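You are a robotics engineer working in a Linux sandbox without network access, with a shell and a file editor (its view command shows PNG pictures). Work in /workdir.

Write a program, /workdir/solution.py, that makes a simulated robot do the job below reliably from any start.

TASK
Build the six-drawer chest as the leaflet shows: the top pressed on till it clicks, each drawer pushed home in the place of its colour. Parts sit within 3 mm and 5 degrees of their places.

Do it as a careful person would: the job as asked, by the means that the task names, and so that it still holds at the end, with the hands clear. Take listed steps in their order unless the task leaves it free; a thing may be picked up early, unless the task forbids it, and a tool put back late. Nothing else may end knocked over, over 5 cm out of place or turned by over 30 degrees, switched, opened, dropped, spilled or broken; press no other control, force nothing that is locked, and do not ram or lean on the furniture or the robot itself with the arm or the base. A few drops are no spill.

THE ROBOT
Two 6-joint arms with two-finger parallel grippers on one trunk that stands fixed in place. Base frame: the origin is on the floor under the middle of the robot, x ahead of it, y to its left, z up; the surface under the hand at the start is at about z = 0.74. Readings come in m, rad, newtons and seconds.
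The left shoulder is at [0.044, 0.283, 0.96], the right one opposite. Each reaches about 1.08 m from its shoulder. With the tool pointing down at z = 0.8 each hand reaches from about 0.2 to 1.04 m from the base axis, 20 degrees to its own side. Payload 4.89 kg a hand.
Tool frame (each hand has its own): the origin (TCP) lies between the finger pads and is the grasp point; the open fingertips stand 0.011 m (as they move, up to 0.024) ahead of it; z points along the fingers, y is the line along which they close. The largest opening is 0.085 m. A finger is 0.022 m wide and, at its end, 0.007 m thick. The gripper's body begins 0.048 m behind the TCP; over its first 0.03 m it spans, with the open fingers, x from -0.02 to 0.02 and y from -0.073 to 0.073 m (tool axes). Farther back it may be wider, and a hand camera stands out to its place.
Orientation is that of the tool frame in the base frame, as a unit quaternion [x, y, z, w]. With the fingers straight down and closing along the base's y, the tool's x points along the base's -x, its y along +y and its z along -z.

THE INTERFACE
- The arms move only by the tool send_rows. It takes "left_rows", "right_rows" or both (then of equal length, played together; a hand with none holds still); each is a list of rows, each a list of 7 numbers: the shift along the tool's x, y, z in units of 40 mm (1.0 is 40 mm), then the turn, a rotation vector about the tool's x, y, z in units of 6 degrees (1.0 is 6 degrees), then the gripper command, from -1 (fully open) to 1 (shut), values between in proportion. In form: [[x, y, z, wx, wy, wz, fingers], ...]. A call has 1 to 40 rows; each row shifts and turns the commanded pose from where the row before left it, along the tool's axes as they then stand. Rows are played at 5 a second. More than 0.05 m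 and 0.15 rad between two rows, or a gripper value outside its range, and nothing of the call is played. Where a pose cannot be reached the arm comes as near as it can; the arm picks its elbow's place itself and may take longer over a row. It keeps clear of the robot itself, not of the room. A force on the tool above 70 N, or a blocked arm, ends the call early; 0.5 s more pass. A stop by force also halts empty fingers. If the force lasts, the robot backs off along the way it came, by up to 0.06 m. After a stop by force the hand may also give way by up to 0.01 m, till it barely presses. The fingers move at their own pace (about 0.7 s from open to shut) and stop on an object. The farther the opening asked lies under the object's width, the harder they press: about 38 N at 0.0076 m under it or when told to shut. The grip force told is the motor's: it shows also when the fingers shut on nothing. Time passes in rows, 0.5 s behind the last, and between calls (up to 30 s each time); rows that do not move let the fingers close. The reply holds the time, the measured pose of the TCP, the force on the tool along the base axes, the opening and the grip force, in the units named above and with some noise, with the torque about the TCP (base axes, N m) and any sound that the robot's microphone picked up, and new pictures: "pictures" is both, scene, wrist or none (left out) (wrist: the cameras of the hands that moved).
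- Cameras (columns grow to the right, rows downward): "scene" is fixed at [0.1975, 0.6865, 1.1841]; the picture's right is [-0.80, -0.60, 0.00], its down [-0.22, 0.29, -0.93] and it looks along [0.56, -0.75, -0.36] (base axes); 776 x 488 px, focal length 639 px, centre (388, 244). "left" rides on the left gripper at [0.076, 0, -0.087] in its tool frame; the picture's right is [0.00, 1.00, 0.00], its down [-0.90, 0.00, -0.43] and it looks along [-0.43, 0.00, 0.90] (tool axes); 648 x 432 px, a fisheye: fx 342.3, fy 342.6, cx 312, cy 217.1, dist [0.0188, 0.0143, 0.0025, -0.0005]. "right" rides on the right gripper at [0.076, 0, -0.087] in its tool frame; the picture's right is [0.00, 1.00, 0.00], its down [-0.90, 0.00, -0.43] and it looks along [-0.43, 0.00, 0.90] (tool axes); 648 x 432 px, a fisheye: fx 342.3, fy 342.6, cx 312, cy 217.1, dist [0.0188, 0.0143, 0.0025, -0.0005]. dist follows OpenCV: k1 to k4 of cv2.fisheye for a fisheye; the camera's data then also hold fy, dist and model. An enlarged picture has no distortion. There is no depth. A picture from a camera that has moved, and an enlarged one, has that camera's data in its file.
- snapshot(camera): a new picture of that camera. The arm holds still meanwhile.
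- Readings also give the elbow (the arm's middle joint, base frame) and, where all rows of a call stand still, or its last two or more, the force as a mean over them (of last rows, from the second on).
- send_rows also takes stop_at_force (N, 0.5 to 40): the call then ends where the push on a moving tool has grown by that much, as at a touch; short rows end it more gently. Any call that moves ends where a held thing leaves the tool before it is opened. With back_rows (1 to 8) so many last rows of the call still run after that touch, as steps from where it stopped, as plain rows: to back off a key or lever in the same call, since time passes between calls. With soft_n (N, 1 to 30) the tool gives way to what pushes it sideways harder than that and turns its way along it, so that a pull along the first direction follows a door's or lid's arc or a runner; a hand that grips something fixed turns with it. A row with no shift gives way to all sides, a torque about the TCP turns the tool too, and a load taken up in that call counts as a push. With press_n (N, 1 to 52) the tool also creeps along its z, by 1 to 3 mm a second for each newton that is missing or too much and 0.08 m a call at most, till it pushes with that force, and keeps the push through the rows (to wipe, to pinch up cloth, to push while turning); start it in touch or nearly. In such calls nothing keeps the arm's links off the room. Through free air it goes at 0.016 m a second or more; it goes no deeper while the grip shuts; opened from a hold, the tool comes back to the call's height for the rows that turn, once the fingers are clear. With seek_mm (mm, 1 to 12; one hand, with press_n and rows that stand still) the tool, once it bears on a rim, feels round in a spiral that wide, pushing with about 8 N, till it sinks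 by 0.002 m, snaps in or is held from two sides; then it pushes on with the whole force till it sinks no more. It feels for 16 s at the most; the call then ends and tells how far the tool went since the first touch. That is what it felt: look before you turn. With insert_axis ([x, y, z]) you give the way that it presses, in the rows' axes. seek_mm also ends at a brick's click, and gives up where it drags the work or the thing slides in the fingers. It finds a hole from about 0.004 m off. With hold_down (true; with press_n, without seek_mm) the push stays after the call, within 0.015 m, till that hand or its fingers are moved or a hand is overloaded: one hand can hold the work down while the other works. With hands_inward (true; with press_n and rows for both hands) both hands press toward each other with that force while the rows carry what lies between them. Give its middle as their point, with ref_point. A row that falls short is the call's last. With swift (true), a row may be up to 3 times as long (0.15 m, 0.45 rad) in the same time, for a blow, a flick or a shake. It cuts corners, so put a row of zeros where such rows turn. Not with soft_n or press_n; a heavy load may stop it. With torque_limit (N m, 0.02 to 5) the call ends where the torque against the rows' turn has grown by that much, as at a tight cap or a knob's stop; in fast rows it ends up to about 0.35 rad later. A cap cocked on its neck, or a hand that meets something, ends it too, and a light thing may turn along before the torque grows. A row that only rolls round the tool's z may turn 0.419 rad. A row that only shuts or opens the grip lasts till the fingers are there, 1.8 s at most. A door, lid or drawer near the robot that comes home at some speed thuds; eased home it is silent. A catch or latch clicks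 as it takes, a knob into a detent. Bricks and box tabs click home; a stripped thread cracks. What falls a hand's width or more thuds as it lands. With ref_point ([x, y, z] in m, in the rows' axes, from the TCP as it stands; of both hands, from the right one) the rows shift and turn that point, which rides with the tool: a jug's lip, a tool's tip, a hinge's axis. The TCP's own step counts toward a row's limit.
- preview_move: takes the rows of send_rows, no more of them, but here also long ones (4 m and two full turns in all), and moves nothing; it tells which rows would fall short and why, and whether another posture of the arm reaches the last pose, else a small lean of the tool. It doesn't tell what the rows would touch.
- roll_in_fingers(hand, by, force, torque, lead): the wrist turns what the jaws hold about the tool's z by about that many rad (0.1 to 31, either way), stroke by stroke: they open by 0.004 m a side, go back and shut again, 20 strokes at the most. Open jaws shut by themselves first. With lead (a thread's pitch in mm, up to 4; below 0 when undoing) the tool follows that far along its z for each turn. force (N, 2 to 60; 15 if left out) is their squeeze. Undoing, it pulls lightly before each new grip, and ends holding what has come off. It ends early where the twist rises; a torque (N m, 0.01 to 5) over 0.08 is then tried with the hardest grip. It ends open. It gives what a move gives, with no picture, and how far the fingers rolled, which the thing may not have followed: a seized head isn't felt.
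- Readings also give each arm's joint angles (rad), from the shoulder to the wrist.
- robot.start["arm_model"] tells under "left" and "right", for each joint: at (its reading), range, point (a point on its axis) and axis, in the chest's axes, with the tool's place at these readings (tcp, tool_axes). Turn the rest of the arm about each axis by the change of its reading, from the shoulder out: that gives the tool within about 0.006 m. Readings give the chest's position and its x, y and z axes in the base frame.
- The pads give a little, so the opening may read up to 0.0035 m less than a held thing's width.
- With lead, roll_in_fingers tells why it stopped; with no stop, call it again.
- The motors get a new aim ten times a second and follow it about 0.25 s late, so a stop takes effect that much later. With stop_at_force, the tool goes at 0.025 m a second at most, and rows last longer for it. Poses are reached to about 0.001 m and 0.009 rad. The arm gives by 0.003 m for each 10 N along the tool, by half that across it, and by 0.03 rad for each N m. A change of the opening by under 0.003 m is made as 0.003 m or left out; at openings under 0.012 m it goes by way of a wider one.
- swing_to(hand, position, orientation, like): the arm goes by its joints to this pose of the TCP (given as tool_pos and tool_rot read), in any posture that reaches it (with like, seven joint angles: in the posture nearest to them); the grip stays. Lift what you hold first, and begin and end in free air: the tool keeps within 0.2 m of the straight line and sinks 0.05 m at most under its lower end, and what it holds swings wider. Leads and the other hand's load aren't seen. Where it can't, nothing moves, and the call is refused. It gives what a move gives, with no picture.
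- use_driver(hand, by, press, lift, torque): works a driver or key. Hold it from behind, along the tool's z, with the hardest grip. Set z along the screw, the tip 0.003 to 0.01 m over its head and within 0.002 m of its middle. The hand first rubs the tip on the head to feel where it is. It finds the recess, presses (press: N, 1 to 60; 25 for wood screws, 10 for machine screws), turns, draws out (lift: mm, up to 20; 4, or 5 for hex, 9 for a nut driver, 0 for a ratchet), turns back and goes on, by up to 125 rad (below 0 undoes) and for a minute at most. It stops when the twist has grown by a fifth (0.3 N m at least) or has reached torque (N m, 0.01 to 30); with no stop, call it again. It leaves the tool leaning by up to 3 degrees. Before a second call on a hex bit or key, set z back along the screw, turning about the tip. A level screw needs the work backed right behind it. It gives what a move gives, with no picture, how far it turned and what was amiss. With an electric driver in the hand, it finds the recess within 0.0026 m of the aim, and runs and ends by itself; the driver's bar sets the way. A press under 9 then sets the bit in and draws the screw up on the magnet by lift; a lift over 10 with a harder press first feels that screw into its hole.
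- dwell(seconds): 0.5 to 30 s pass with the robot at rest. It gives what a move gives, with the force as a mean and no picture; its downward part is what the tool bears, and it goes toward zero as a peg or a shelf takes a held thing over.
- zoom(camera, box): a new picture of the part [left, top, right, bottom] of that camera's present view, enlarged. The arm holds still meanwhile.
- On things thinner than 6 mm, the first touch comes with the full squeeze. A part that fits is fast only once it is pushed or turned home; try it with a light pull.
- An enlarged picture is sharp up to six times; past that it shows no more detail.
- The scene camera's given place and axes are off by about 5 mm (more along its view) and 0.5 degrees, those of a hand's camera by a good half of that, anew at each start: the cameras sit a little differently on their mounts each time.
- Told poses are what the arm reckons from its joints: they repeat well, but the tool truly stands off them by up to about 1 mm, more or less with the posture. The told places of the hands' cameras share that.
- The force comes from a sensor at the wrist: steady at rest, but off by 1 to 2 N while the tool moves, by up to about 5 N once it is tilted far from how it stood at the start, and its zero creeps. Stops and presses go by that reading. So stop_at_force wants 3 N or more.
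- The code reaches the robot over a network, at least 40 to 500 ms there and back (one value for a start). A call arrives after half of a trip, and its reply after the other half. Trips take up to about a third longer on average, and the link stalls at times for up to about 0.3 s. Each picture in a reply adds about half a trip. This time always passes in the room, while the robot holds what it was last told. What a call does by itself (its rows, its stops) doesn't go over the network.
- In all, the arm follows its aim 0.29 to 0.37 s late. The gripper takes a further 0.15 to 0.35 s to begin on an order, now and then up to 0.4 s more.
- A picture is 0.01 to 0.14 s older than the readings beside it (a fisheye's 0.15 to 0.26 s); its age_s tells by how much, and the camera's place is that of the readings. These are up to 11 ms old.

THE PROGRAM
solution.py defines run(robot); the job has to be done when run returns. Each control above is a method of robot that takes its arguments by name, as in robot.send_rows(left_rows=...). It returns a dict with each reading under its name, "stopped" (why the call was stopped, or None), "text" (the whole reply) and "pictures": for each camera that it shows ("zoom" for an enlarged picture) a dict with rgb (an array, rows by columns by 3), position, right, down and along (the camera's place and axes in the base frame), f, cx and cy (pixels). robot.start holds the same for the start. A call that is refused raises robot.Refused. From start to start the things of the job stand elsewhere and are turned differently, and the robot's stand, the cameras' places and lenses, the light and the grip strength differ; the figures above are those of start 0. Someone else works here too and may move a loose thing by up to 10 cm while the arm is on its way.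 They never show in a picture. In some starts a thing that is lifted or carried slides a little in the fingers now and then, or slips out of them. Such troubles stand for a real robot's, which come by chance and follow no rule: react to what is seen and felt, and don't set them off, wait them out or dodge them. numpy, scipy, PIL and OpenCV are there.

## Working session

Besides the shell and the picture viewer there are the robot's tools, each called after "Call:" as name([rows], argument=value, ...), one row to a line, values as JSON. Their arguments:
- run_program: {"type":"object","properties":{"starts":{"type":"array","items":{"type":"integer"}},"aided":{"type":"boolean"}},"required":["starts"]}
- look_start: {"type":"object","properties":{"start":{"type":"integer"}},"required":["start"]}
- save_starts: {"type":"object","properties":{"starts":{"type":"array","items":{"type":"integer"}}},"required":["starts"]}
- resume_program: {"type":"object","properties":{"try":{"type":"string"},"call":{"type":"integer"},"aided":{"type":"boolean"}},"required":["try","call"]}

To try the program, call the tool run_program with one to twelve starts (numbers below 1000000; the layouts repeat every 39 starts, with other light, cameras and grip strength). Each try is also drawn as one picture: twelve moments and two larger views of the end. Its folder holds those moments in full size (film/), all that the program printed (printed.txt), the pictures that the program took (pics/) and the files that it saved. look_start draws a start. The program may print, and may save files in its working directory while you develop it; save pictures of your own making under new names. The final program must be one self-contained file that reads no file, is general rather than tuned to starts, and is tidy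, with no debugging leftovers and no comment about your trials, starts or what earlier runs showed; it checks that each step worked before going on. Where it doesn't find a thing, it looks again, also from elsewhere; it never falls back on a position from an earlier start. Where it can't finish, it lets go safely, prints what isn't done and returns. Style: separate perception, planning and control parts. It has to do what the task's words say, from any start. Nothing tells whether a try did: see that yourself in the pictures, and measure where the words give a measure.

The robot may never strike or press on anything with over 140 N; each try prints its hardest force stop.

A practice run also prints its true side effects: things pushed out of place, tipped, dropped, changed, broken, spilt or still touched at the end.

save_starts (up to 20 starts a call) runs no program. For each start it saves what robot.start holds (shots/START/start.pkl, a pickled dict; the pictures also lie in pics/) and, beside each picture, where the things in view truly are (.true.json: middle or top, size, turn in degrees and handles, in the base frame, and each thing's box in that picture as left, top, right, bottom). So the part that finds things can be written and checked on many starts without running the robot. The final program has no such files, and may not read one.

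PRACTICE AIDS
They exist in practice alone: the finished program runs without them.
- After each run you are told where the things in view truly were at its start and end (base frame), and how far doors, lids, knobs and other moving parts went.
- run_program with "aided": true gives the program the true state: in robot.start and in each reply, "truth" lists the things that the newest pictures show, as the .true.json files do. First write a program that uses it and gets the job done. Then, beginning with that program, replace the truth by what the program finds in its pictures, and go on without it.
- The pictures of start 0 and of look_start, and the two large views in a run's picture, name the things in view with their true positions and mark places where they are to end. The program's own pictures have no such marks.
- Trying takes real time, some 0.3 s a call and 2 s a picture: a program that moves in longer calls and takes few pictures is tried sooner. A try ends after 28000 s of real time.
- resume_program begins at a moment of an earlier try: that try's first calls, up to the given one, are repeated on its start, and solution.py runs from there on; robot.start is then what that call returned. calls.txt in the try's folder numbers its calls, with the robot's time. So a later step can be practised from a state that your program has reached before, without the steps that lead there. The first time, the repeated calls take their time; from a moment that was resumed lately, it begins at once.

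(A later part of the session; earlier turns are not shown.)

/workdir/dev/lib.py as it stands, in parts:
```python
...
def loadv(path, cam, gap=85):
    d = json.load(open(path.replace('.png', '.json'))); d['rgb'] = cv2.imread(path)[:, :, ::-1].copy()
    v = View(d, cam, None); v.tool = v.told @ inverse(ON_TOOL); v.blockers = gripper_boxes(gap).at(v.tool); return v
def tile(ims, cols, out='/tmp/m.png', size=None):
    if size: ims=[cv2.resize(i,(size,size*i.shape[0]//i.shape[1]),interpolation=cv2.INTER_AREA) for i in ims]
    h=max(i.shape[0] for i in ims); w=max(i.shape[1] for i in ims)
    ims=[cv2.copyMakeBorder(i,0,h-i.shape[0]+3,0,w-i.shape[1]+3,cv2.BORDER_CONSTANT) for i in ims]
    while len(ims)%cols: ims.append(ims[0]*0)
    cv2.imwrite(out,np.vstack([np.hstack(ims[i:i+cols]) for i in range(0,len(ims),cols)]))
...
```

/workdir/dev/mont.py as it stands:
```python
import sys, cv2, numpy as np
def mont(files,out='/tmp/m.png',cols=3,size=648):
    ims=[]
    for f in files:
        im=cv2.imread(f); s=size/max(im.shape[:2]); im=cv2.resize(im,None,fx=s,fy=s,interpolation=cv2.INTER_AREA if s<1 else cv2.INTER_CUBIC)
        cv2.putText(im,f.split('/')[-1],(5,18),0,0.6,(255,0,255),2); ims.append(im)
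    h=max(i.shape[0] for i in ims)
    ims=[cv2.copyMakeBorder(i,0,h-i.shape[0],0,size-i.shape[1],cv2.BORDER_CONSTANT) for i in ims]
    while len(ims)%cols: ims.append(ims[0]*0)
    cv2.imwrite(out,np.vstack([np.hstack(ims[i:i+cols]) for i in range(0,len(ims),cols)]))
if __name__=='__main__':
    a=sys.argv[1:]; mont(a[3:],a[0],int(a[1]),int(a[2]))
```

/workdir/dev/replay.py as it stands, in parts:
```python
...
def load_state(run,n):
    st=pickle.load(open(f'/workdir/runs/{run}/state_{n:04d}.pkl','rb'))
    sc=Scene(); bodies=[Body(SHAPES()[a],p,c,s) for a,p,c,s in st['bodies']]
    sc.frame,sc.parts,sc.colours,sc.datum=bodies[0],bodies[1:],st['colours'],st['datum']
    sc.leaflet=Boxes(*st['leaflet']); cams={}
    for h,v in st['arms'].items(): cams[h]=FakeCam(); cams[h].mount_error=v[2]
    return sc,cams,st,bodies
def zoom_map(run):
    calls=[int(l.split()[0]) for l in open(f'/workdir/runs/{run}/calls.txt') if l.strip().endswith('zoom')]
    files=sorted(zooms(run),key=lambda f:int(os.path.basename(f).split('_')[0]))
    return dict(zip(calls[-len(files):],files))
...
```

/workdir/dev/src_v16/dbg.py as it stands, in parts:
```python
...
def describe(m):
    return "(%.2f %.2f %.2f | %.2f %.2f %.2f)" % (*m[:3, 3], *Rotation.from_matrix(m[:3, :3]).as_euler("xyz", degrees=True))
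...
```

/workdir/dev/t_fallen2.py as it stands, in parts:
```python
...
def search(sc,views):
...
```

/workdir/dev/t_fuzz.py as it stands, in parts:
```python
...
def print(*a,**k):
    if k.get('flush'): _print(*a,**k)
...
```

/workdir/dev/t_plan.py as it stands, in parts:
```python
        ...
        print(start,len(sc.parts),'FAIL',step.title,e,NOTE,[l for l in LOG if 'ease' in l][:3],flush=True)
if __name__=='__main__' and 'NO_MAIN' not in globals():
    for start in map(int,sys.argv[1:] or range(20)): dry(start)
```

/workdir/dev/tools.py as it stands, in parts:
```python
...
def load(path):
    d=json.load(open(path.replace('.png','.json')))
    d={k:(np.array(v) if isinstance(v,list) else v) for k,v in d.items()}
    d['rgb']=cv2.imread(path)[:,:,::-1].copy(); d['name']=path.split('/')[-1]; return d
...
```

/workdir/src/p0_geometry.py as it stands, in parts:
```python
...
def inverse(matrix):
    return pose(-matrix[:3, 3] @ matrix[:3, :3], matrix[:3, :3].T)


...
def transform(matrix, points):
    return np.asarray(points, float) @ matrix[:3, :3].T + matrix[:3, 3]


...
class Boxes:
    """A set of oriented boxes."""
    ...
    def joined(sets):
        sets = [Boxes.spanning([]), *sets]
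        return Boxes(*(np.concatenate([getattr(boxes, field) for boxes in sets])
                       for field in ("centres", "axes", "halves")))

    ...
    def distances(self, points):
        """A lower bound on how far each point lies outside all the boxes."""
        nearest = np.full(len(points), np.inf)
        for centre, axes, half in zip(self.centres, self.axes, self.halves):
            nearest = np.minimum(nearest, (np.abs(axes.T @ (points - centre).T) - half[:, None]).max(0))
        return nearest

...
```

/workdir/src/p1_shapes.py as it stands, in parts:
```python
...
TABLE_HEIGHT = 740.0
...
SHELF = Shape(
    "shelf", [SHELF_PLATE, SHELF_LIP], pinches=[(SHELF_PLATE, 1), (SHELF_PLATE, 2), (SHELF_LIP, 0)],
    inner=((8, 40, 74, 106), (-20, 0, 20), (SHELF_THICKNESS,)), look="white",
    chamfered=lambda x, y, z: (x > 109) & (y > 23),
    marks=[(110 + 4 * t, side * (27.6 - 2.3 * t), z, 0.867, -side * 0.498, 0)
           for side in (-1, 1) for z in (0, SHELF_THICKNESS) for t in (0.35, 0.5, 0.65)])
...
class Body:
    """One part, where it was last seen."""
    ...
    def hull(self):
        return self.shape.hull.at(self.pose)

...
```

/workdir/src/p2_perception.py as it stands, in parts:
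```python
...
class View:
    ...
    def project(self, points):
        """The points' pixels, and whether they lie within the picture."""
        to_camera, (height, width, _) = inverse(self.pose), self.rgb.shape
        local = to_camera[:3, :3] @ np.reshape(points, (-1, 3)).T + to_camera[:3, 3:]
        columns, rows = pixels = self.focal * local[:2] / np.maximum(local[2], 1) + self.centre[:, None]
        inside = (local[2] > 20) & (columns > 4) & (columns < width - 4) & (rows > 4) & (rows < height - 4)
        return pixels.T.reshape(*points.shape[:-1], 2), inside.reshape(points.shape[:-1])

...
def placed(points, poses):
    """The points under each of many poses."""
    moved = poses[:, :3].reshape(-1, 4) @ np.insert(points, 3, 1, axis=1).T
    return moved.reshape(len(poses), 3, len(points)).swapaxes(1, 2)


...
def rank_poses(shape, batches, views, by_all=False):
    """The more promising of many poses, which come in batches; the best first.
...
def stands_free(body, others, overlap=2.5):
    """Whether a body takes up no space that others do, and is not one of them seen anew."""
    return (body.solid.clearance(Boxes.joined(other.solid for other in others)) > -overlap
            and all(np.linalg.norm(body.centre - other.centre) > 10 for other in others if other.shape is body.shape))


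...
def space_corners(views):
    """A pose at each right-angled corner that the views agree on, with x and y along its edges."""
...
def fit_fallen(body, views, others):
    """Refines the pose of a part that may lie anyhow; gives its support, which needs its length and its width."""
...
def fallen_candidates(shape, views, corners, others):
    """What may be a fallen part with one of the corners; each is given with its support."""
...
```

```bash
cd /workdir && python3 dev/mont.py /tmp/m.png 3 520 runs/025_start50/film/*.png 2>/dev/null; ls runs/025_start50/film; python3 - <<'E'
import cv2
im=cv2.imread('/workdir/runs/025_start50/film.png'); print(im.shape)
E
```

```text
00_0s.png
01_56s.png
02_131s.png
03_219s.png
04_339s.png
05_520s.png
06_802s.png
07_996s.png
08_1236s.png
09_1523s.png
10_1974s.png
11_2335s.png
(1000, 1280, 3)
```

```bash
cd /workdir && cat dev/replay.py; cat dev/t_survey.py; cat src/dbg.py; grep -n "CHECKPOINT" runs/025_start50/log.txt | sed -n 14,30p; ls runs/025_start50/*.pkl | tr '\n' ' '
```

```text
"""offline replay of the fits of a (non-resumed) run"""
exec(open('/workdir/dev/lib.py').read())
import re, os
def load_state(run,n):
    st=pickle.load(open(f'/workdir/runs/{run}/state_{n:04d}.pkl','rb'))
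    sc=Scene(); bodies=[Body(SHAPES()[a],p,c,s) for a,p,c,s in st['bodies']]
    sc.frame,sc.parts,sc.colours,sc.datum=bodies[0],bodies[1:],st['colours'],st['datum']
    sc.leaflet=Boxes(*st['leaflet']); cams={}
    for h,v in st['arms'].items(): cams[h]=FakeCam(); cams[h].mount_error=v[2]
    return sc,cams,st,bodies
def zoom_map(run):
    calls=[int(l.split()[0]) for l in open(f'/workdir/runs/{run}/calls.txt') if l.strip().endswith('zoom')]
    files=sorted(zooms(run),key=lambda f:int(os.path.basename(f).split('_')[0]))
    return dict(zip(calls[-len(files):],files))
def events(run):
    """(kind, name, step title, [(call, hand, gap)], previous checkpoint, next 'placed' checkpoint, line)"""
    lines=open(f'/workdir/runs/{run}/log.txt').read().split('\n'); out=[]; n=0; gap={}; hand=None; title=None; prev=None
    zs=zoom_map(run)
    for i,l in enumerate(lines):
        m=re.search(r'#(\d+) t=\d+ (\w+) .* gap ([\d.]+)',l)
        if m: n=int(m[1]); hand=m[2]; gap[hand]=float(m[3]); continue
        m=re.search(r'CHECKPOINT call (\d+)',l)
        if m: prev=int(m[1])
        m=re.search(r'STEP (the .*) (\w+)$',l)
        if m: title=m[1]
        m=re.search(r'\]   (seat|gauge|still there) ([a-z ]+) [\d.]+',l)
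        if m:
            calls=[]
            while n+1 in zs and (not calls or m[1]=='gauge'): n+=1; calls.append(n)
            nxt=next((int(re.search(r'call (\d+)',k)[1]) for k in lines[i:] if 'CHECKPOINT' in k and 'placed' in k),None)
            out.append(dict(kind=m[1],name=m[2],title=title,calls=calls,gap=dict(gap),hand=hand,prev=prev,next=nxt,line=l))
    return out
def views_of(run,e,cams,holder=None):
    zs=zoom_map(run); first=holder or e['hand']; hands=[first,'left' if first=='right' else 'right']
    vs=[loadv(zs[c],cams[h],e['gap'].get(h,85)) for c,h in zip(e['calls'],hands)]
    B=Boxes.joined(v.blockers for v in vs)
    for v in vs: v.blockers=B
    return vs
def held_by(st): return next(h for h,v in st['arms'].items() if v[3] is not None)
"""t_survey.py RUN [call]: replays find_resting on the five sweep pictures before a checkpoint; time and memory"""
exec(open('/workdir/dev/replay.py').read())
import resource, cProfile, pstats
def debug_print(*a): pass
rss=lambda: resource.getrusage(resource.RUSAGE_SELF).ru_maxrss//1024
for run in sys.argv[1:]:
    if run=='prof': continue
    n=int(re.search(r'CHECKPOINT call (\d+)',open(f'/workdir/runs/{run}/log.txt').read())[1])
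    sc,cams,st,bodies=load_state(run,n); zs=zoom_map(run); calls=[c for c in zs if c<=n][-5:]
    vs=[loadv(zs[c],cams['left' if sc.frame.pose[1,3]+y>0 else 'right']) for c,y in zip(calls,(-380,-220,-40,180,340))]
    old=sc.parts; sc.parts=[]
    class C: scene=sc
    r0=rss(); t=time.process_time(); pr=cProfile.Profile()
    if 'prof' in sys.argv: pr.enable()
    Survey(C).find_resting(vs,[]); pr.disable()
    err=[min(np.abs(p.pose-q.pose)[:3].max() for q in old if q.name==p.name) for p in sc.parts]
    print(run,len(sc.parts),'cpu',round(time.process_time()-t),'rss',r0,rss(),'maxdiff',np.round(max(err),2),flush=True)
    if 'prof' in sys.argv: pstats.Stats(pr).sort_stats('cumtime').print_stats(22)
import time as _time, warnings; warnings.filterwarnings("ignore", "Gimbal")
_T0 = _time.time()
def debug_print(*a):
    with open("log.txt", "a") as f: print(f"[{_time.time()-_T0:4.0f}]", *a, file=f)
def describe(m):
    return "(%.2f %.2f %.2f | %.2f %.2f %.2f)" % (*m[:3, 3], *Rotation.from_matrix(m[:3, :3]).as_euler("xyz", degrees=True))
_N = [0]
def overlay(view, bodies, others=()):
    im = ((view.rgb[:, :, ::-1] / 255.) ** 0.8 * 255).astype(np.uint8).copy()
    for b in bodies:
        s = Sighting(view, b, [*bodies, *others])
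        if not len(s.edges): continue
        pts, across, off, st, w = s.measure(0.2)
        ok = ((np.abs(off) < 1.6 * w[:, None]) & (st > 0)).any(1)
        for q, k in zip(view.project(pts)[0], ok):
            cv2.circle(im, tuple(((q - 0.5) * 16).astype(int)), 8, (0, 255, 0) if k else (255, 0, 255), -1, cv2.LINE_AA, 4)
    return im
def debug_draw(tag, views, bodies, others=()):
    _N[0] += 1
    if not views: return
    cv2.imwrite(f"d{_N[0]:03d}_{tag.replace(' ', '_')}.jpg", np.hstack([overlay(v, bodies, others) for v in views]), [cv2.IMWRITE_JPEG_QUALITY, 92])
import pickle as _pickle, base64 as _b64
VERBOSE = [False]
def debug_reply(arm, reply):
    extra = [l for l in reply["text"].split("\n") if not l.startswith(("left_", "right_", "time:", "chest ", "left joints allow", "right joints allow"))]
    extra = [l for l in extra if not l.startswith("stops so far")]
    if any("leant" in l for l in extra): print("LEANT", arm.robot.n, extra)
    if VERBOSE[0] or extra or reply["stopped"]:
        d, a = offset(arm.aim, arm.tool)
        debug_print(f"    #{arm.robot.n} t={reply['time']:.0f}", arm.hand, arm.tool[:3, 3].round(1), "err", (arm.tool[:3, 3] - arm.aim[:3, 3]).round(1), a.round(1), "F", arm.force.round(1), "T", reply[arm.hand + "_ft_torque"], "gap", round(arm.opening, 1), "|", " / ".join(extra)[:400])
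class Counting:
    def __init__(s, robot, n=0):
        s._r = robot; s.n = n; s.start = dict(robot.start); s.Refused = robot.Refused; s.last = robot.start
    def __getattr__(s, name):
        f = getattr(s._r, name)
        def call(*a, **k):
            s.n += 1; s.last = f(*a, **k); return s.last
        return call
SHAPES = lambda: {s.name: s for s in (FRAME, UPRIGHT, BACK, TOP, SHELF, DRAWER)}
def checkpoint(b, tag):
    sc = b.scene; bodies = sc.bodies
    st = dict(n=b.robot.n, tag=tag, bodies=[(x.shape.name, x.pose, x.colour, x.seat) for x in bodies], colours=sc.colours, datum=sc.datum, homes=[(x.shape.name, x.pose, x.colour) for x in sc.homes],
              leaflet=(sc.leaflet.centres, sc.leaflet.axes, sc.leaflet.halves), model=b.robot.start["arm_model"], taken={h: a.taken_from for h, a in b.arms.items()},
              arms={h: (a.aim, a.command, a.camera.mount_error, bodies.index(a.held) if a.held else None, a.in_hand, a.grip and (a.grip.tool, a.grip.width, a.grip.opening, a.grip.outward)) for h, a in b.arms.items()})
    _pickle.dump(st, open(f"state_{b.robot.n:04d}.pkl", "wb"))
    debug_print(f"CHECKPOINT call {b.robot.n} t={b.robot.last.get('time')} {tag}")
def restore(builder, st):
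    b = builder.cell
    bodies = [Body(SHAPES()[n], p, c, s) for n, p, c, s in st["bodies"]]
    sc = b.scene; sc.frame, sc.parts, sc.colours, sc.leaflet, sc.surveyed = bodies[0], bodies[1:], st["colours"], Boxes(*st["leaflet"]), True
    sc.datum = st.get("datum", sc.frame.pose)
    sc.homes = [Body(SHAPES()[n], p, c) for n, p, c in st["homes"]]
    sc.stands = Boxes.joined(Boxes.spanning(STANDS.get(home.shape, [])).at(home.pose) for home in sc.homes)
    for h, (aim, cmd, me, held, inh, grip) in st["arms"].items():
        a = b.arms[h]; a.aim, a.command, a.camera.mount_error, a.in_hand = aim, cmd, me, inh
        a.grip = grip and Grip(*grip)
        a.taken_from = st.get("taken", {}).get(h)
        a.held = bodies[held] if held is not None else None
    for step in leaflet_steps(sc.colours):
        for part in sc.built_in():
            if part.shape is step.shape and np.linalg.norm(part.seat[:3, 3] - step.seat[:3, 3]) < 6:
                part.seat = step.seat; builder.done[step.title] = b.right, part
STATE = None
STOP_AT_TROUBLE = False
def debug_robot(robot):
    r = Counting(robot, STATE["n"] if STATE else 0)
    if STATE: r.start["arm_model"] = STATE["model"]
    return r
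212:[ 706] CHECKPOINT call 233 t=None fetched
235:[ 789] CHECKPOINT call 260 t=512.9 stood down
335:[ 900] CHECKPOINT call 296 t=None surveyed again
351:[1050] CHECKPOINT call 332 t=685.7 fetched
395:[1316] CHECKPOINT call 396 t=847.1 stood down
419:[1345] CHECKPOINT call 407 t=None surveyed again
428:[1365] CHECKPOINT call 415 t=None fetched
441:[1425] CHECKPOINT call 433 t=None placed
451:[1445] CHECKPOINT call 441 t=None fetched
474:[1537] CHECKPOINT call 467 t=983.7 stood down
707:[1979] CHECKPOINT call 564 t=None surveyed again
716:[1998] CHECKPOINT call 573 t=None fetched
735:[2052] CHECKPOINT call 595 t=None placed
738:[2054] CHECKPOINT call 596 t=1303.1 stood down
824:[2143] CHECKPOINT call 632 t=None surveyed again
830:[2182] CHECKPOINT call 642 t=1410.5 stood down
920:[2271] CHECKPOINT call 678 t=None surveyed again
runs/025_start50/state_0041.pkl runs/025_start50/state_0050.pkl runs/025_start50/state_0066.pkl runs/025_start50/state_0075.pkl runs/025_start50/state_0098.pkl runs/025_start50/state_0106.pkl runs/025_start50/state_0137.pkl runs/025_start50/state_0159.pkl runs/025_start50/state_0177.pkl runs/025_start50/state_0185.pkl runs/025_start50/state_0198.pkl runs/025_start50/state_0207.pkl runs/025_start50/state_0225.pkl runs/025_start50/state_0233.pkl runs/025_start50/state_0260.pkl runs/025_start50/state_0296.pkl runs/025_start50/state_0332.pkl runs/025_start50/state_0396.pkl runs/025_start50/state_0407.pkl runs/025_start50/state_0415.pkl runs/025_start50/state_0433.pkl runs/025_start50/state_0441.pkl runs/025_start50/state_0467.pkl runs/025_start50/state_0564.pkl runs/025_start50/state_0573.pkl runs/025_start50/state_0595.pkl runs/025_start50/state_0596.pkl runs/025_start50/state_0632.pkl runs/025_start50/state_0642.pkl runs/025_start50/state_0678.pkl runs/025_start50/state_0685.pkl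 runs/025_start50/state_0706.pkl runs/025_start50/state_0714.pkl runs/025_start50/state_0733.pkl runs/025_start50/state_0741.pkl runs/025_start50/state_0761.pkl runs/025_start50/state_0769.pkl runs/025_start50/state_0787.pkl runs/025_start50/state_0795.pkl runs/025_start50/state_0833.pkl runs/025_start50/state_0844.pkl runs/025_start50/state_0853.pkl runs/025_start50/state_0892.pkl runs/025_start50/state_0903.pkl runs/025_start50/state_0912.pkl runs/025_start50/state_0948.pkl runs/025_start50/state_0959.pkl runs/025_start50/state_0968.pkl runs/025_start50/state_1010.pkl runs/025_start50/state_1021.pkl runs/025_start50/state_1030.pkl runs/025_start50/state_1071.pkl runs/025_start50/state_1082.pkl runs/025_start50/state_1091.pkl 
```

View /workdir/runs/025_start50/film.png

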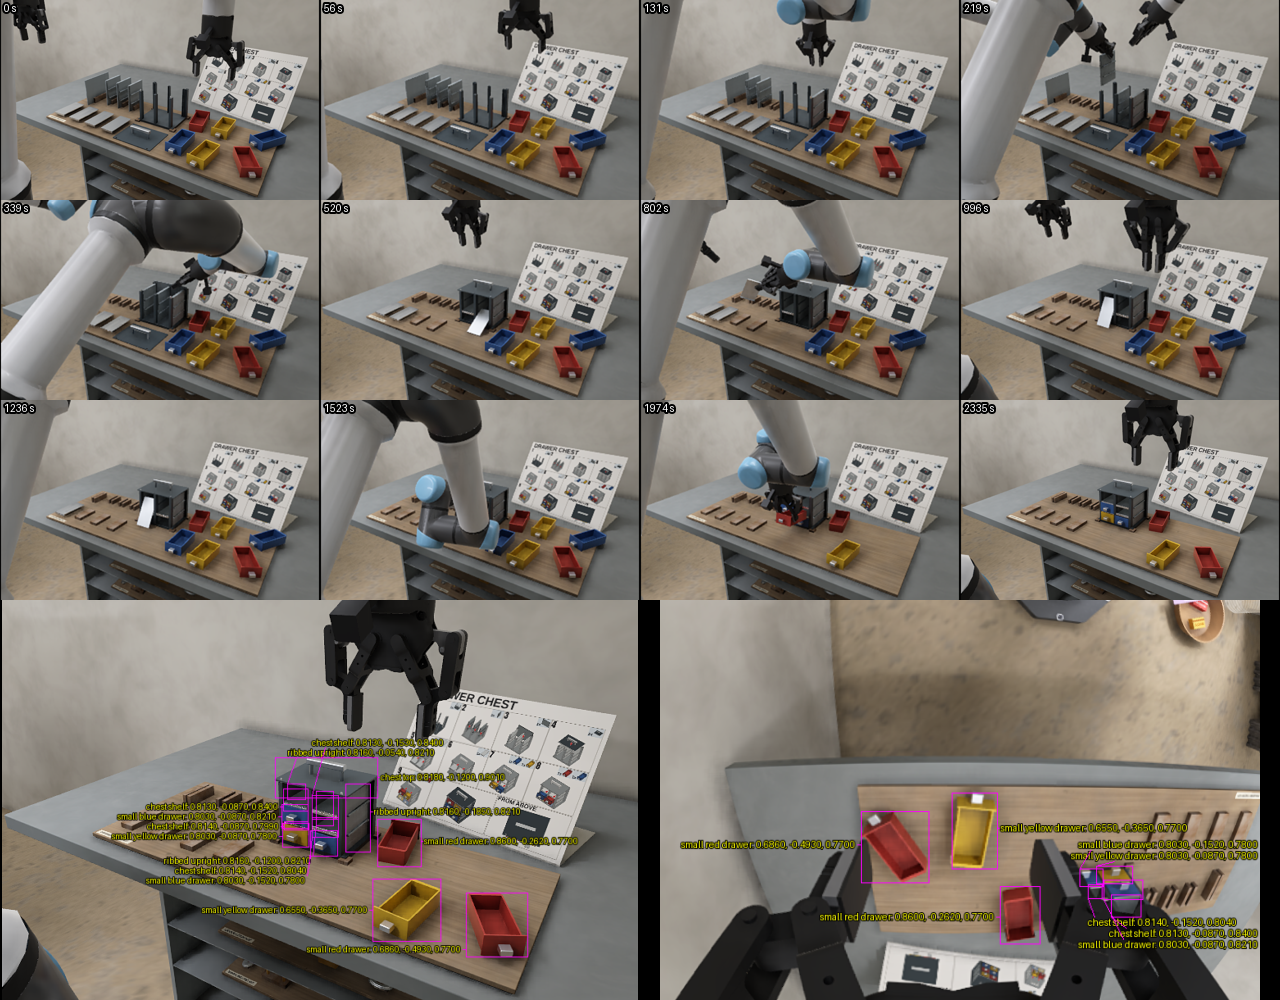

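```bash
cd /workdir && cat dev/lib.py; ls runs/025_start50/pics | sed -n 150,175p; cat runs/025_start50/pics/$(ls runs/025_start50/pics | grep json | sed -n 100p); ls dev
```

```text
"""offline access to the program's parts"""
import glob, json, sys, pickle, time
for _f in sorted(glob.glob('/workdir/src/p[0-9]_*.py'))+['/workdir/src/dbg.py']:
    exec(compile(open(_f).read(), _f, 'exec'))
np.set_printoptions(precision=2, suppress=True, linewidth=160)
class FakeCam:
    def __init__(s, c=None):
        s.mount_error = np.eye(4) if c is None else pose(np.array(c[:3])*1000) @ turn(*np.degrees(c[3:]))
ON_TOOL = pose((76,0,-87), Rotation.from_matrix(np.array([[0,1,0],[-.9026,0,-.4305],[-.4305,0,.9026]]).T).as_matrix())
def loadv(path, cam, gap=85):
    d = json.load(open(path.replace('.png', '.json'))); d['rgb'] = cv2.imread(path)[:, :, ::-1].copy()
    v = View(d, cam, None); v.tool = v.told @ inverse(ON_TOOL); v.blockers = gripper_boxes(gap).at(v.tool); return v
def tile(ims, cols, out='/tmp/m.png', size=None):
    if size: ims=[cv2.resize(i,(size,size*i.shape[0]//i.shape[1]),interpolation=cv2.INTER_AREA) for i in ims]
    h=max(i.shape[0] for i in ims); w=max(i.shape[1] for i in ims)
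    ims=[cv2.copyMakeBorder(i,0,h-i.shape[0]+3,0,w-i.shape[1]+3,cv2.BORDER_CONSTANT) for i in ims]
    while len(ims)%cols: ims.append(ims[0]*0)
    cv2.imwrite(out,np.vstack([np.hstack(ims[i:i+cols]) for i in range(0,len(ims),cols)]))
def debug_print(*a): print(*a)
def zooms(run): return sorted(glob.glob(f'/workdir/runs/{run}/pics/*_zoom.png'))
1168_zoom.png
1173_zoom.json
1173_zoom.png
1178_zoom.json
1178_zoom.png
1185_zoom.json
1185_zoom.png
1190_zoom.json
1190_zoom.png
1197_zoom.json
1197_zoom.png
122_zoom.json
122_zoom.png
125_zoom.json
125_zoom.png
131_zoom.json
131_zoom.png
135_zoom.json
135_zoom.png
136_zoom.json
136_zoom.png
138_zoom.json
138_zoom.png
139_zoom.json
139_zoom.png
148_zoom.json
{"position": [0.7053, 0.0464, 1.0998], "right": [0.7071, 0.7071, 0.0014], "down": [0.2928, -0.2946, 0.9096], "along": [0.6436, -0.6428, -0.4154], "f": 761.7, "cx": 283.5, "cy": 531.5, "age_s": 0.255}base.py
build.py
e1.py
e2.py
e3.py
e4.py
e5.py
edit.py
fake.py
fallen_0.pkl
fallen_12.pkl
fallen_13.pkl
fallen_5.pkl
g_frame.py
g_parts.py
g_parts2.py
geofit.py
kin.py
lg.sh
lib.py
mk_inject.sh
mont.py
plan_all.sh
replay.py
solution_v15.py
src_mid
src_v15
src_v16
t_corner.py
t_fallen.py
t_fallen2.py
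t_fallen3.py
t_first.py
t_front.py
t_fuzz.py
t_plan.py
t_search.py
t_seat.py
t_seat2.py
t_survey.py
tools.py
x_carry.py
x_drag.py
x_drop.py
x_inject_body.py
x_preview.py
x_room.py
x_which.py
```

```bash
cd /workdir && cat > dev/t_ramp.py <<'E'
"""t_ramp.py RUN first last: the fallen finder on the pictures between two checkpoints"""
exec(open('/workdir/dev/replay.py').read())
def load_views(run,a,b,cams):
    zs=zoom_map(run); out=[]
    for c in zs:
        if a<c<=b:
            d=json.load(open(zs[c].replace('.png','.json')))
            # the hand: guess from where the camera stands and looks
            hand='left' if (np.array(d['position'])+0.43*np.array(d['along']))[1]>-0.06 else 'right'
            out.append(loadv(zs[c],cams[hand]))
    return out
if __name__=='__main__':
    run,a,b=sys.argv[1],int(sys.argv[2]),int(sys.argv[3])
    sc,cams,st,bodies=load_state(run,b)
    vs=load_views(run,a,b,cams); print(len(vs))
    tile([v.rgb[:,:,::-1] for v in vs[:12]],4,size=400)
E
OMP_NUM_THREADS=1 python3 dev/t_ramp.py 025_start50 467 564
```

```text
43
```

View /tmp/m.png

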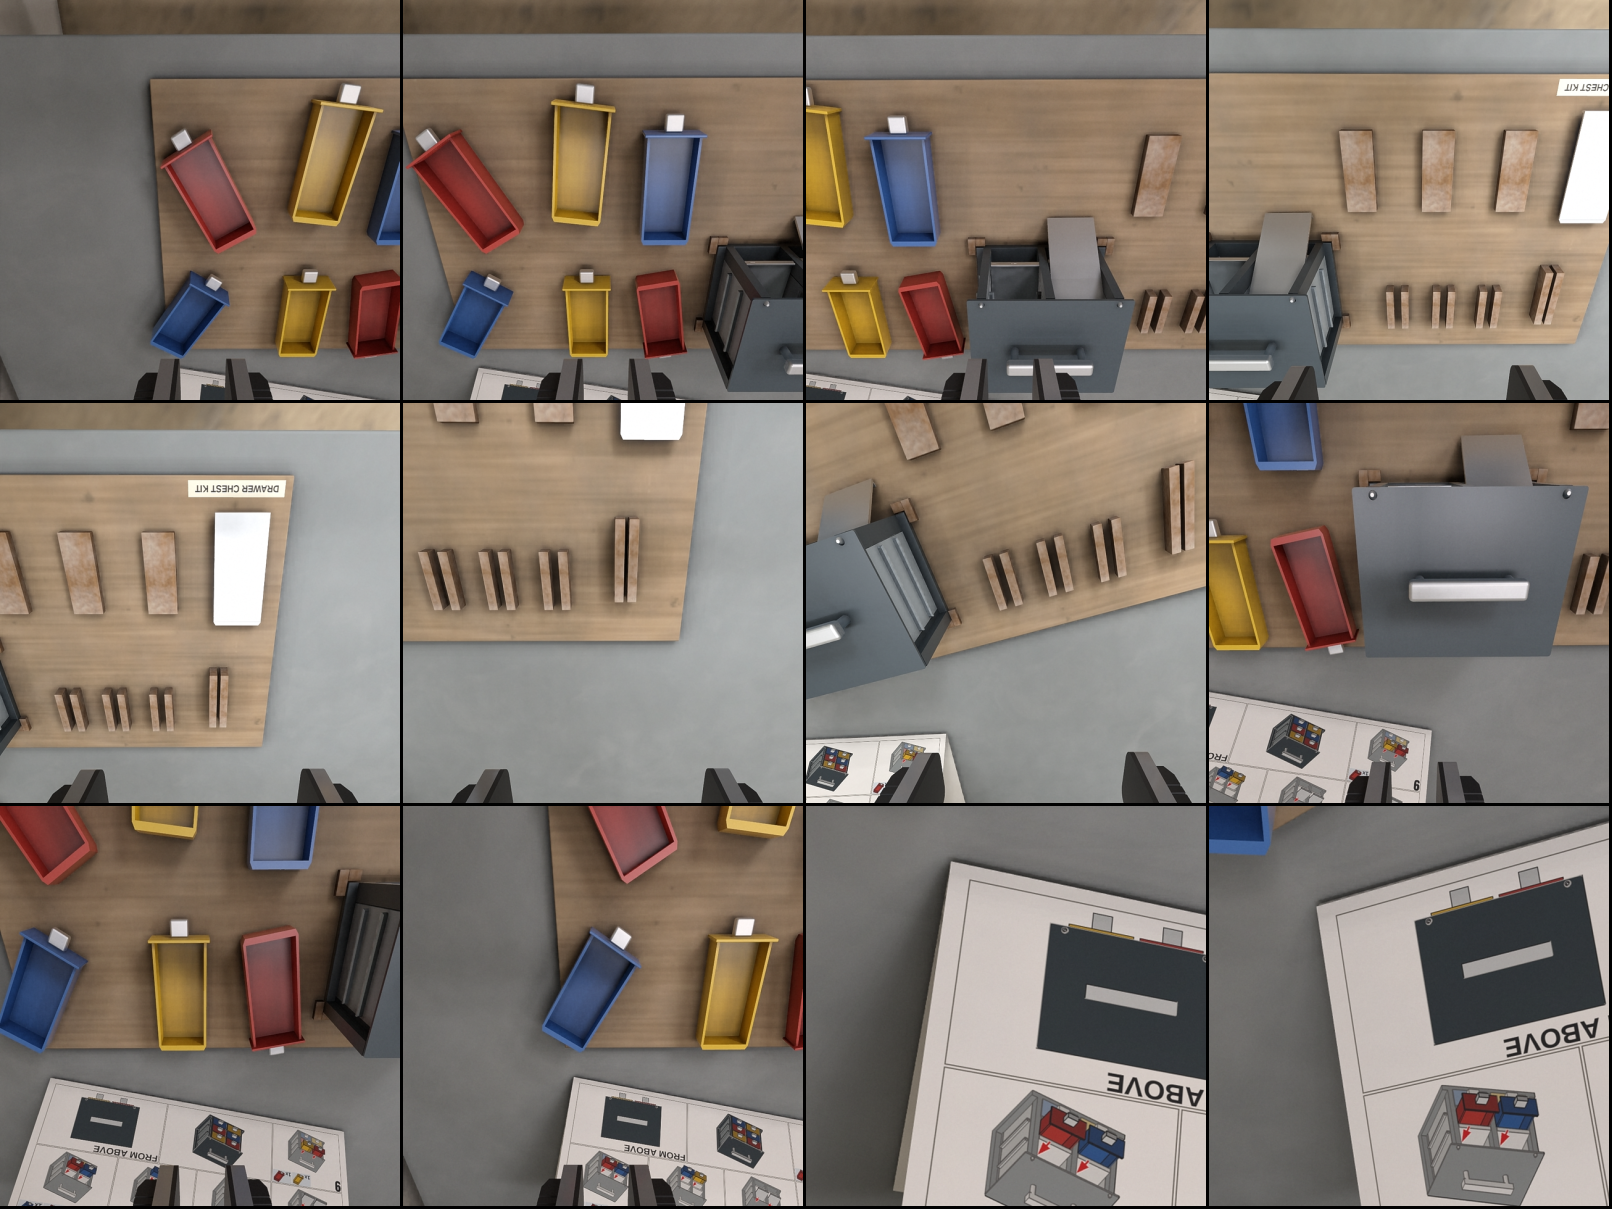

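```bash
cd /workdir && grep -h "leaflet \[" runs/025_*/log.txt | cut -c1-160; cat >> dev/t_ramp.py <<'E'
    print('leaflet local of (977,-506,751):',(np.array([977,-506,751])-sc.leaflet.centres[0])@sc.leaflet.axes[0],sc.leaflet.halves[0])
    for look in ('white','grey'):
        SHELF.look=look
        for views in (vs[:10],):
            corners=space_corners(views)
            corners = corners[Boxes.joined([sc.leaflet, *(body.hull for body in sc.bodies)]).distances(corners[:, :3, 3]) > 2]
            print(look,len(corners),'near',[describe(c) for c in corners if np.linalg.norm(c[:3,3]-(720,-87,760))<50][:6])
            list(fallen_candidates(SHELF,views,corners,sc.bodies))
E
OMP_NUM_THREADS=1 python3 dev/t_ramp.py 025_start50 467 564
```

```text
[ 115] leaflet [['yellow', 'blue'], ['blue', 'red'], ['red', 'yellow']] [1069. -233.  778.]
[ 108] leaflet [['yellow', 'blue'], ['blue', 'red'], ['red', 'yellow']] [1075. -224.  777.]
[  94] leaflet [['yellow', 'blue'], ['blue', 'red'], ['red', 'yellow']] [1057. -255.  776.]
[ 119] leaflet [['yellow', 'blue'], ['blue', 'red'], ['red', 'yellow']] [1045. -241.  774.]
[ 116] leaflet [['yellow', 'blue'], ['blue', 'red'], ['red', 'yellow']] [1041. -306.  776.]
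[ 109] leaflet [['yellow', 'blue'], ['blue', 'red'], ['red', 'yellow']] [1051. -280.  779.]
[ 103] leaflet [['yellow', 'blue'], ['blue', 'red'], ['red', 'yellow']] [1036. -350.  779.]
[  87] leaflet [['yellow', 'blue'], ['blue', 'red'], ['red', 'yellow']] [1008. -337.  778.]
[ 105] leaflet [['yellow', 'blue'], ['blue', 'red'], ['red', 'yellow']] [1025. -333.  778.]
43
leaflet local of (977,-506,751): [ -98.22 -170.28 -159.82] [ 96.  220.  177.5]
white 2346 near ['(720.98 -114.70 749.98 | 132.56 -49.07 113.12)', '(722.14 -114.50 750.92 | 126.38 -57.56 121.55)', '(724.09 -115.19 751.58 | 125.72 -57.87 122.33)', '(723.84 -115.20 749.66 | 132.21 -49.35 113.59)', '(721.09 -113.08 749.51 | 122.55 -0.12 90.49)', '(719.48 -112.86 754.42 | 123.51 -2.57 91.31)']
  fallen? shelf (979.56 -507.10 752.90 | 175.80 -61.83 -9.76) 0.56 True
  fallen? shelf (730.50 262.02 764.72 | -2.26 0.82 179.97) 0.82 False
  fallen? shelf (963.50 -503.89 771.56 | 179.58 -59.35 -12.47) 0.52 True
  fallen? shelf (976.53 -505.96 752.70 | 179.88 -60.03 -12.11) 0.57 True
  fallen? shelf (972.05 -303.49 852.63 | -101.07 -15.61 89.21) 0.46 True
  fallen? shelf (975.93 -210.35 855.28 | 109.14 -64.36 -113.01) 0.35 True
grey 2337 near ['(720.95 -114.71 750.08 | 132.56 -49.07 113.12)', '(721.98 -114.51 750.98 | 126.38 -57.56 121.55)', '(723.93 -115.20 751.64 | 125.72 -57.87 122.33)', '(723.81 -115.21 749.77 | 132.21 -49.35 113.59)', '(721.20 -113.21 749.16 | 122.55 -0.12 90.49)', '(719.52 -112.85 754.31 | 123.51 -2.57 91.31)']
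  fallen? shelf (868.01 -195.27 779.79 | -88.97 3.59 178.70) 0.48 False
  fallen? shelf (1002.93 -539.94 808.48 | 105.55 -0.42 77.87) 0.75 True
  fallen? shelf (748.61 -160.49 783.18 | -17.36 -89.41 -162.78) 0.65 True
  fallen? shelf (885.57 -189.93 834.24 | 90.39 -0.14 179.96) 0.64 False
  fallen? shelf (746.73 -171.40 773.30 | 137.67 -79.51 39.10) 0.6 False
  fallen? shelf (784.88 -37.74 883.17 | -0.81 7.08 -90.28) 0.5 False
```

```bash
cd /workdir && cat > dev/t_leaf.py <<'E'
exec(open('/workdir/dev/replay.py').read())
ims=[]
for run in sorted(os.path.basename(p) for p in glob.glob('/workdir/runs/025_start*')):
    n=int(re.search(r'CHECKPOINT call (\d+)',open(f'/workdir/runs/{run}/log.txt').read())[1])
    sc,cams,st,bodies=load_state(run,n); zs=zoom_map(run)
    calls=[c for c in zs if c<=n]
    v=loadv(zs[calls[9]],cams['right'])
    xs,ys=np.meshgrid(np.arange(1200,880,-1.),np.arange(50,-650,-1.),indexing='ij')
    P=np.stack([xs,ys,np.full_like(xs,748)],-1); px,ins=v.project(P)
    im=cv2.remap(v.rgb[:,:,::-1].copy(),np.float32(px[...,0]),np.float32(px[...,1]),cv2.INTER_LINEAR)
    inside=(sc.leaflet.distances(P.reshape(-1,3))<0).reshape(xs.shape)
    e=cv2.Canny(np.uint8(inside*255),10,20)>0; im[e]=(255,0,255)
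    cv2.putText(im,run,(5,15),0,0.5,(0,255,0),1); ims.append(im)
tile(ims,3,size=520)
E
OMP_NUM_THREADS=1 python3 dev/t_leaf.py
```

```text
(no output)
```

View /tmp/m.png

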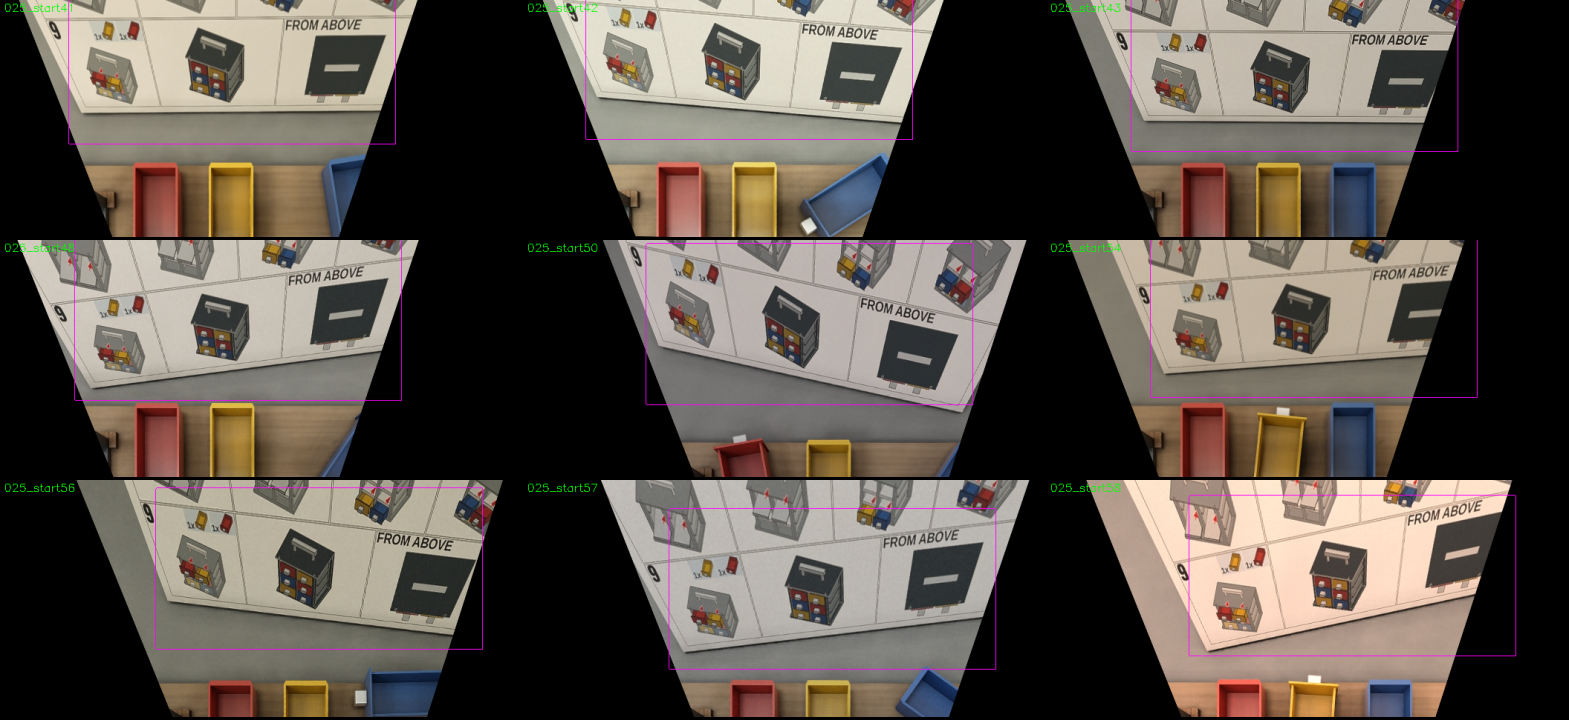

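```bash
cd /workdir && python3 - <<'E'
s=open('dev/t_ramp.py').read()
s=s[:s.index("    tile([v")]+'''    SHELF.look='grey'; shape=SHELF
    for n in (10,20,30):
        views=vs[:n]
        corners=space_corners(views)
        corners = corners[Boxes.joined([body.hull for body in sc.bodies]).distances(corners[:, :3, 3]) > 2]
        corners = corners[sc.leaflet.distances(corners[:, :3, 3]) > 12]
        def above_table(poses):
            return poses[placed(shape.inner, poses)[..., 2].min(1) > TABLE_HEIGHT - 3]
        t=time.process_time()
        poses = rank_poses(shape, (above_table(corners @ inverse(each)) for each in shape.corners), views, by_all=True)
        print(n,len(corners),len(poses),time.process_time()-t)
        for k in range(24):
            body=Body(shape,poses[0]); free=stands_free(body,sc.bodies,7)
            near=np.median(Boxes.joined(b.solid for b in sc.bodies).distances(transform(body.pose,shape.inner)))
            print('  ',k,describe(body.pose),free,round(near,1),round(fit_fallen(body,views,sc.bodies),2) if free else '',describe(body.pose) if free else '')
            middles, normals = placed(shape.hull.centres[:1], poses)[:, 0], poses[:, :3, :3] @ shape.normal
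            poses = poses[(np.linalg.norm(middles - middles[0], axis=1) > 10) | (np.abs(normals @ normals[0]) < 0.97)]
        break
'''
open('dev/t_ramp.py','w').write(s)
E
OMP_NUM_THREADS=1 python3 dev/t_ramp.py 025_start50 467 564
```

```text
43
10 2302 3186 1.3515893420000005
   0 (866.79 -195.82 779.22 | -90.05 -0.01 178.91) False 3.6  
   1 (745.88 -160.60 786.28 | 57.09 -89.93 123.71) True 8.0 0.65 (748.61 -160.49 783.18 | -17.36 -89.41 -162.78)
   2 (887.86 -191.49 834.95 | 89.87 0.13 178.25) False -3.0  
   3 (746.79 -171.41 768.11 | 136.74 -81.15 40.36) True 7.4 0.6 (746.73 -171.41 773.33 | 137.67 -79.47 39.07)
   4 (783.91 -36.84 886.43 | 1.33 2.91 -89.45) True 0.2 0.5 (785.04 -37.78 883.06 | -1.05 7.13 -90.38)
   5 (722.96 -85.38 749.55 | -0.09 -59.32 0.51) True 15.5 0.95 (723.89 -85.73 753.88 | 0.44 -58.88 0.16)
   6 (731.31 260.72 778.57 | 0.95 6.95 179.98) False 7.1  
   7 (881.01 -198.39 854.47 | -90.40 0.36 177.93) True 6.9 0.62 (885.33 -191.20 841.08 | -83.42 1.34 179.63)
   8 (847.36 -210.40 876.90 | 89.36 1.15 179.35) True 11.3 0.59 (848.86 -208.87 872.33 | 91.39 -2.63 -178.98)
   9 (768.24 -176.01 831.89 | 95.83 -4.11 92.28) False 8.3  
   10 (975.36 -504.59 759.40 | 178.95 -61.24 -11.80) True 73.8 0.57 (976.64 -506.00 752.54 | 179.80 -60.14 -12.07)
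   11 (973.46 -411.62 858.44 | -120.47 0.09 -102.33) True 72.3 0.42 (973.86 -409.84 863.14 | -135.73 -1.64 -103.35)
   12 (755.12 -181.96 764.91 | 74.40 -26.27 -9.88) False 1.8  
   13 (968.88 -505.40 772.30 | 179.86 -60.17 -12.31) True 69.9 0.52 (963.50 -503.89 771.56 | 179.58 -59.35 -12.47)
   14 (764.44 -153.53 742.65 | 139.73 -88.40 40.63) False 8.1  
   15 (747.30 -170.69 783.08 | 137.38 -81.59 40.37) False 6.5  
   16 (840.71 -220.21 894.63 | 89.44 1.06 177.78) True 19.2 0.59 (840.78 -212.91 883.42 | 91.61 -2.29 -178.91)
   17 (739.69 -168.98 800.79 | 135.20 -81.94 42.58) True 13.3 0.56 (742.51 -167.27 797.55 | 111.59 -85.25 66.23)
   18 (746.17 -76.48 759.64 | 38.15 -77.34 -33.31) True 8.6 0.3 (749.58 -82.33 760.18 | 18.48 -80.75 -19.76)
   19 (968.61 -306.90 856.16 | -102.40 -18.65 91.61) True 80.3 0.46 (972.05 -303.49 852.63 | -101.07 -15.61 89.21)
   20 (854.01 -196.81 767.90 | 42.07 -89.46 -134.14) True 1.8 0.56 (850.62 -200.71 773.68 | -122.73 -88.74 34.33)
   21 (758.78 -83.95 752.05 | 35.29 -82.87 -32.81) False 5.9  
   22 (745.77 -181.99 786.70 | 175.31 -5.81 -1.00) False 9.3  
   23 (971.98 -216.29 858.26 | 122.45 -67.72 -122.88) True 74.9 0.35 (975.93 -210.35 855.28 | 109.14 -64.36 -113.01)
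```

```bash
cd /workdir && grep -H "\] fallen " runs/0[12]*/log.txt | sed 's/runs\///; s/\/log.txt:\[ *[0-9]*\]//' | cut -c1-130 | awk '{print}' | sort -t' ' -k3,3 | awk '{r=($3=="back"||$4=="drawer")?$5:$4; if (r>=0.5) print}' | cut -c1-120 | uniq | head -70
```

```text
018_start7 fallen back sheet 0.91 (-50.82 226.17 18.63 | -89.58 -2.33 -10.42) 6
018_start13 fallen red drawer 0.86 (-132.93 -107.85 29.82 | 90.07 1.42 -121.59) 6
024_start56 fallen red drawer 0.97 (7.89 -416.51 4.33 | -15.49 4.48 -163.94) 3
025_start56 fallen red drawer 0.97 (7.29 -416.31 4.61 | -15.50 4.44 -163.95) 3
018_start1 fallen shelf 0.9 (-195.97 23.00 3.62 | 0.11 2.44 -0.07) 6
018_start1 fallen shelf 0.91 (-194.88 9.64 3.63 | 0.17 2.43 -0.27) 6
018_start1 fallen shelf 0.92 (-195.78 10.64 3.50 | 0.08 2.41 -1.22) 6
018_start12 fallen shelf 0.83 (-201.28 75.85 4.37 | 2.35 2.45 -0.45) 6
018_start14 fallen shelf 0.94 (-202.74 238.85 10.13 | -13.00 2.55 5.33) 6
018_start8 fallen shelf 0.89 (-200.81 -4.24 3.54 | -0.13 2.49 1.67) 6
024_start40 fallen shelf 0.95 (-196.35 22.82 3.86 | -0.00 2.50 -0.83) 6
024_start41 fallen shelf 0.97 (-201.42 294.40 11.36 | -0.03 -0.04 0.05) 6
024_start41 fallen shelf 0.97 (-201.54 208.28 11.23 | 0.06 -0.04 0.05) 6
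024_start42 fallen shelf 0.63 (-75.14 -148.83 -1.17 | 178.93 0.48 179.88) 6
024_start42 fallen shelf 0.76 (-32.44 32.68 53.55 | -179.96 27.87 -179.75) 6
024_start42 fallen shelf 0.92 (-201.27 294.03 11.17 | -0.31 -0.05 -0.01) 6
024_start42 fallen shelf 0.95 (-201.28 208.00 11.20 | -0.20 -0.08 0.00) 6
024_start42 fallen shelf 0.96 (-201.14 207.80 9.82 | -0.19 -0.10 0.03) 6
024_start49 fallen shelf 0.94 (-197.98 71.04 4.14 | -0.08 2.52 -0.03) 6
024_start50 fallen shelf 0.5 (201.44 -318.40 -4.21 | -178.13 -0.54 -102.67) 3
024_start50 fallen shelf 0.51 (201.87 -318.21 -5.32 | -178.33 -0.34 -102.58) 3
024_start50 fallen shelf 0.52 (202.86 -316.43 -8.63 | 2.23 -0.37 -102.66) 3
024_start50 fallen shelf 0.52 (203.40 -316.28 -9.88 | 2.34 -0.80 -102.84) 3
024_start50 fallen shelf 0.53 (165.77 -388.41 -3.99 | 0.28 -60.91 -12.53) 3
024_start50 fallen shelf 0.53 (165.97 -388.40 -4.12 | 0.13 -60.94 -12.51) 3
024_start50 fallen shelf 0.53 (165.99 -387.80 -4.42 | 0.16 -60.88 -12.37) 3
024_start50 fallen shelf 0.53 (166.02 -387.64 -4.29 | 0.26 -60.91 -12.41) 3
024_start50 fallen shelf 0.53 (166.11 -387.85 -4.32 | 0.07 -60.97 -12.31) 3
024_start50 fallen shelf 0.53 (201.68 -317.36 -6.83 | 2.23 -0.59 -102.66) 3
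024_start50 fallen shelf 0.53 (203.06 -316.38 -9.11 | 2.30 -0.64 -102.75) 3
024_start50 fallen shelf 0.54 (204.07 -395.05 76.42 | -177.80 -58.46 -13.40) 3
024_start50 fallen shelf 0.55 (202.35 -316.66 -8.15 | 2.13 -0.81 -102.82) 3
024_start50 fallen shelf 0.56 (201.75 -316.82 -7.06 | 1.83 -0.60 -102.68) 3
024_start50 fallen shelf 0.77 (-146.11 33.64 7.86 | -179.91 -24.03 -0.11) 6
024_start50 fallen shelf 0.91 (-153.98 33.37 4.57 | 0.05 -22.30 0.12) 6
024_start50 fallen shelf 0.92 (-153.91 33.26 4.37 | 0.07 -22.31 0.12) 6
024_start50 fallen shelf 0.94 (-144.98 33.62 4.32 | 0.04 -24.04 -0.13) 6
024_start50 fallen shelf 0.94 (-153.59 33.30 4.69 | 0.02 -22.26 0.13) 6
024_start50 fallen shelf 0.94 (-153.74 33.01 4.34 | 0.02 -22.31 0.13) 6
024_start50 fallen shelf 0.94 (-153.78 33.22 4.36 | 0.00 -22.31 0.12) 6
024_start50 fallen shelf 0.94 (-153.81 33.25 4.61 | -0.00 -22.27 0.13) 6
024_start50 fallen shelf 0.94 (-153.81 33.27 4.30 | 0.01 -22.29 0.12) 6
024_start50 fallen shelf 0.94 (-153.91 33.15 4.27 | 0.01 -22.30 0.14) 6
024_start50 fallen shelf 0.94 (-153.92 33.22 4.49 | 0.00 -22.31 0.13) 6
024_start50 fallen shelf 0.94 (-48.42 33.60 47.73 | -0.09 22.31 -179.90) 6
024_start50 fallen shelf 0.99 (-200.50 294.90 11.43 | -0.13 -0.01 -0.17) 6
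024_start54 fallen shelf 0.63 (-200.77 379.66 12.52 | 0.03 -0.05 -0.21) 6
024_start54 fallen shelf 0.76 (-201.85 293.79 12.52 | 0.32 -0.01 -0.08) 6
024_start54 fallen shelf 0.8 (-200.76 380.04 11.90 | 0.09 -0.06 -0.25) 6
024_start54 fallen shelf 0.81 (-200.92 294.08 12.01 | 0.25 -0.03 -0.21) 6
024_start54 fallen shelf 0.87 (-201.87 207.88 11.95 | 0.30 -0.01 -0.08) 6
024_start54 fallen shelf 0.9 (-200.86 294.10 11.47 | 0.13 -0.01 -0.21) 6
025_start43 fallen shelf 0.95 (-198.15 147.44 8.57 | -11.60 0.89 5.02) 6
025_start50 fallen shelf 0.53 (166.30 -387.54 -5.78 | 0.35 -60.93 -12.33) 3
025_start50 fallen shelf 0.65 (-125.12 -33.45 5.35 | -179.85 -27.86 -0.01) 6
025_start50 fallen shelf 0.92 (-177.01 35.25 2.96 | 0.21 2.55 0.36) 6
025_start50 fallen shelf 0.97 (-148.47 34.43 2.00 | 0.01 -27.78 -0.34) 6
018_start0 fallen upright 0.77 (155.28 -15.54 -2.66 | -90.00 0.01 -68.91) 3
018_start6 fallen upright 0.81 (139.81 109.86 -2.86 | 89.98 0.03 70.71) 6
025_start42 fallen upright 0.88 (-52.46 160.45 12.57 | 82.43 -10.95 52.14) 6
025_start42 fallen upright 0.9 (-65.05 156.15 12.93 | 82.70 -11.78 60.51) 6
```

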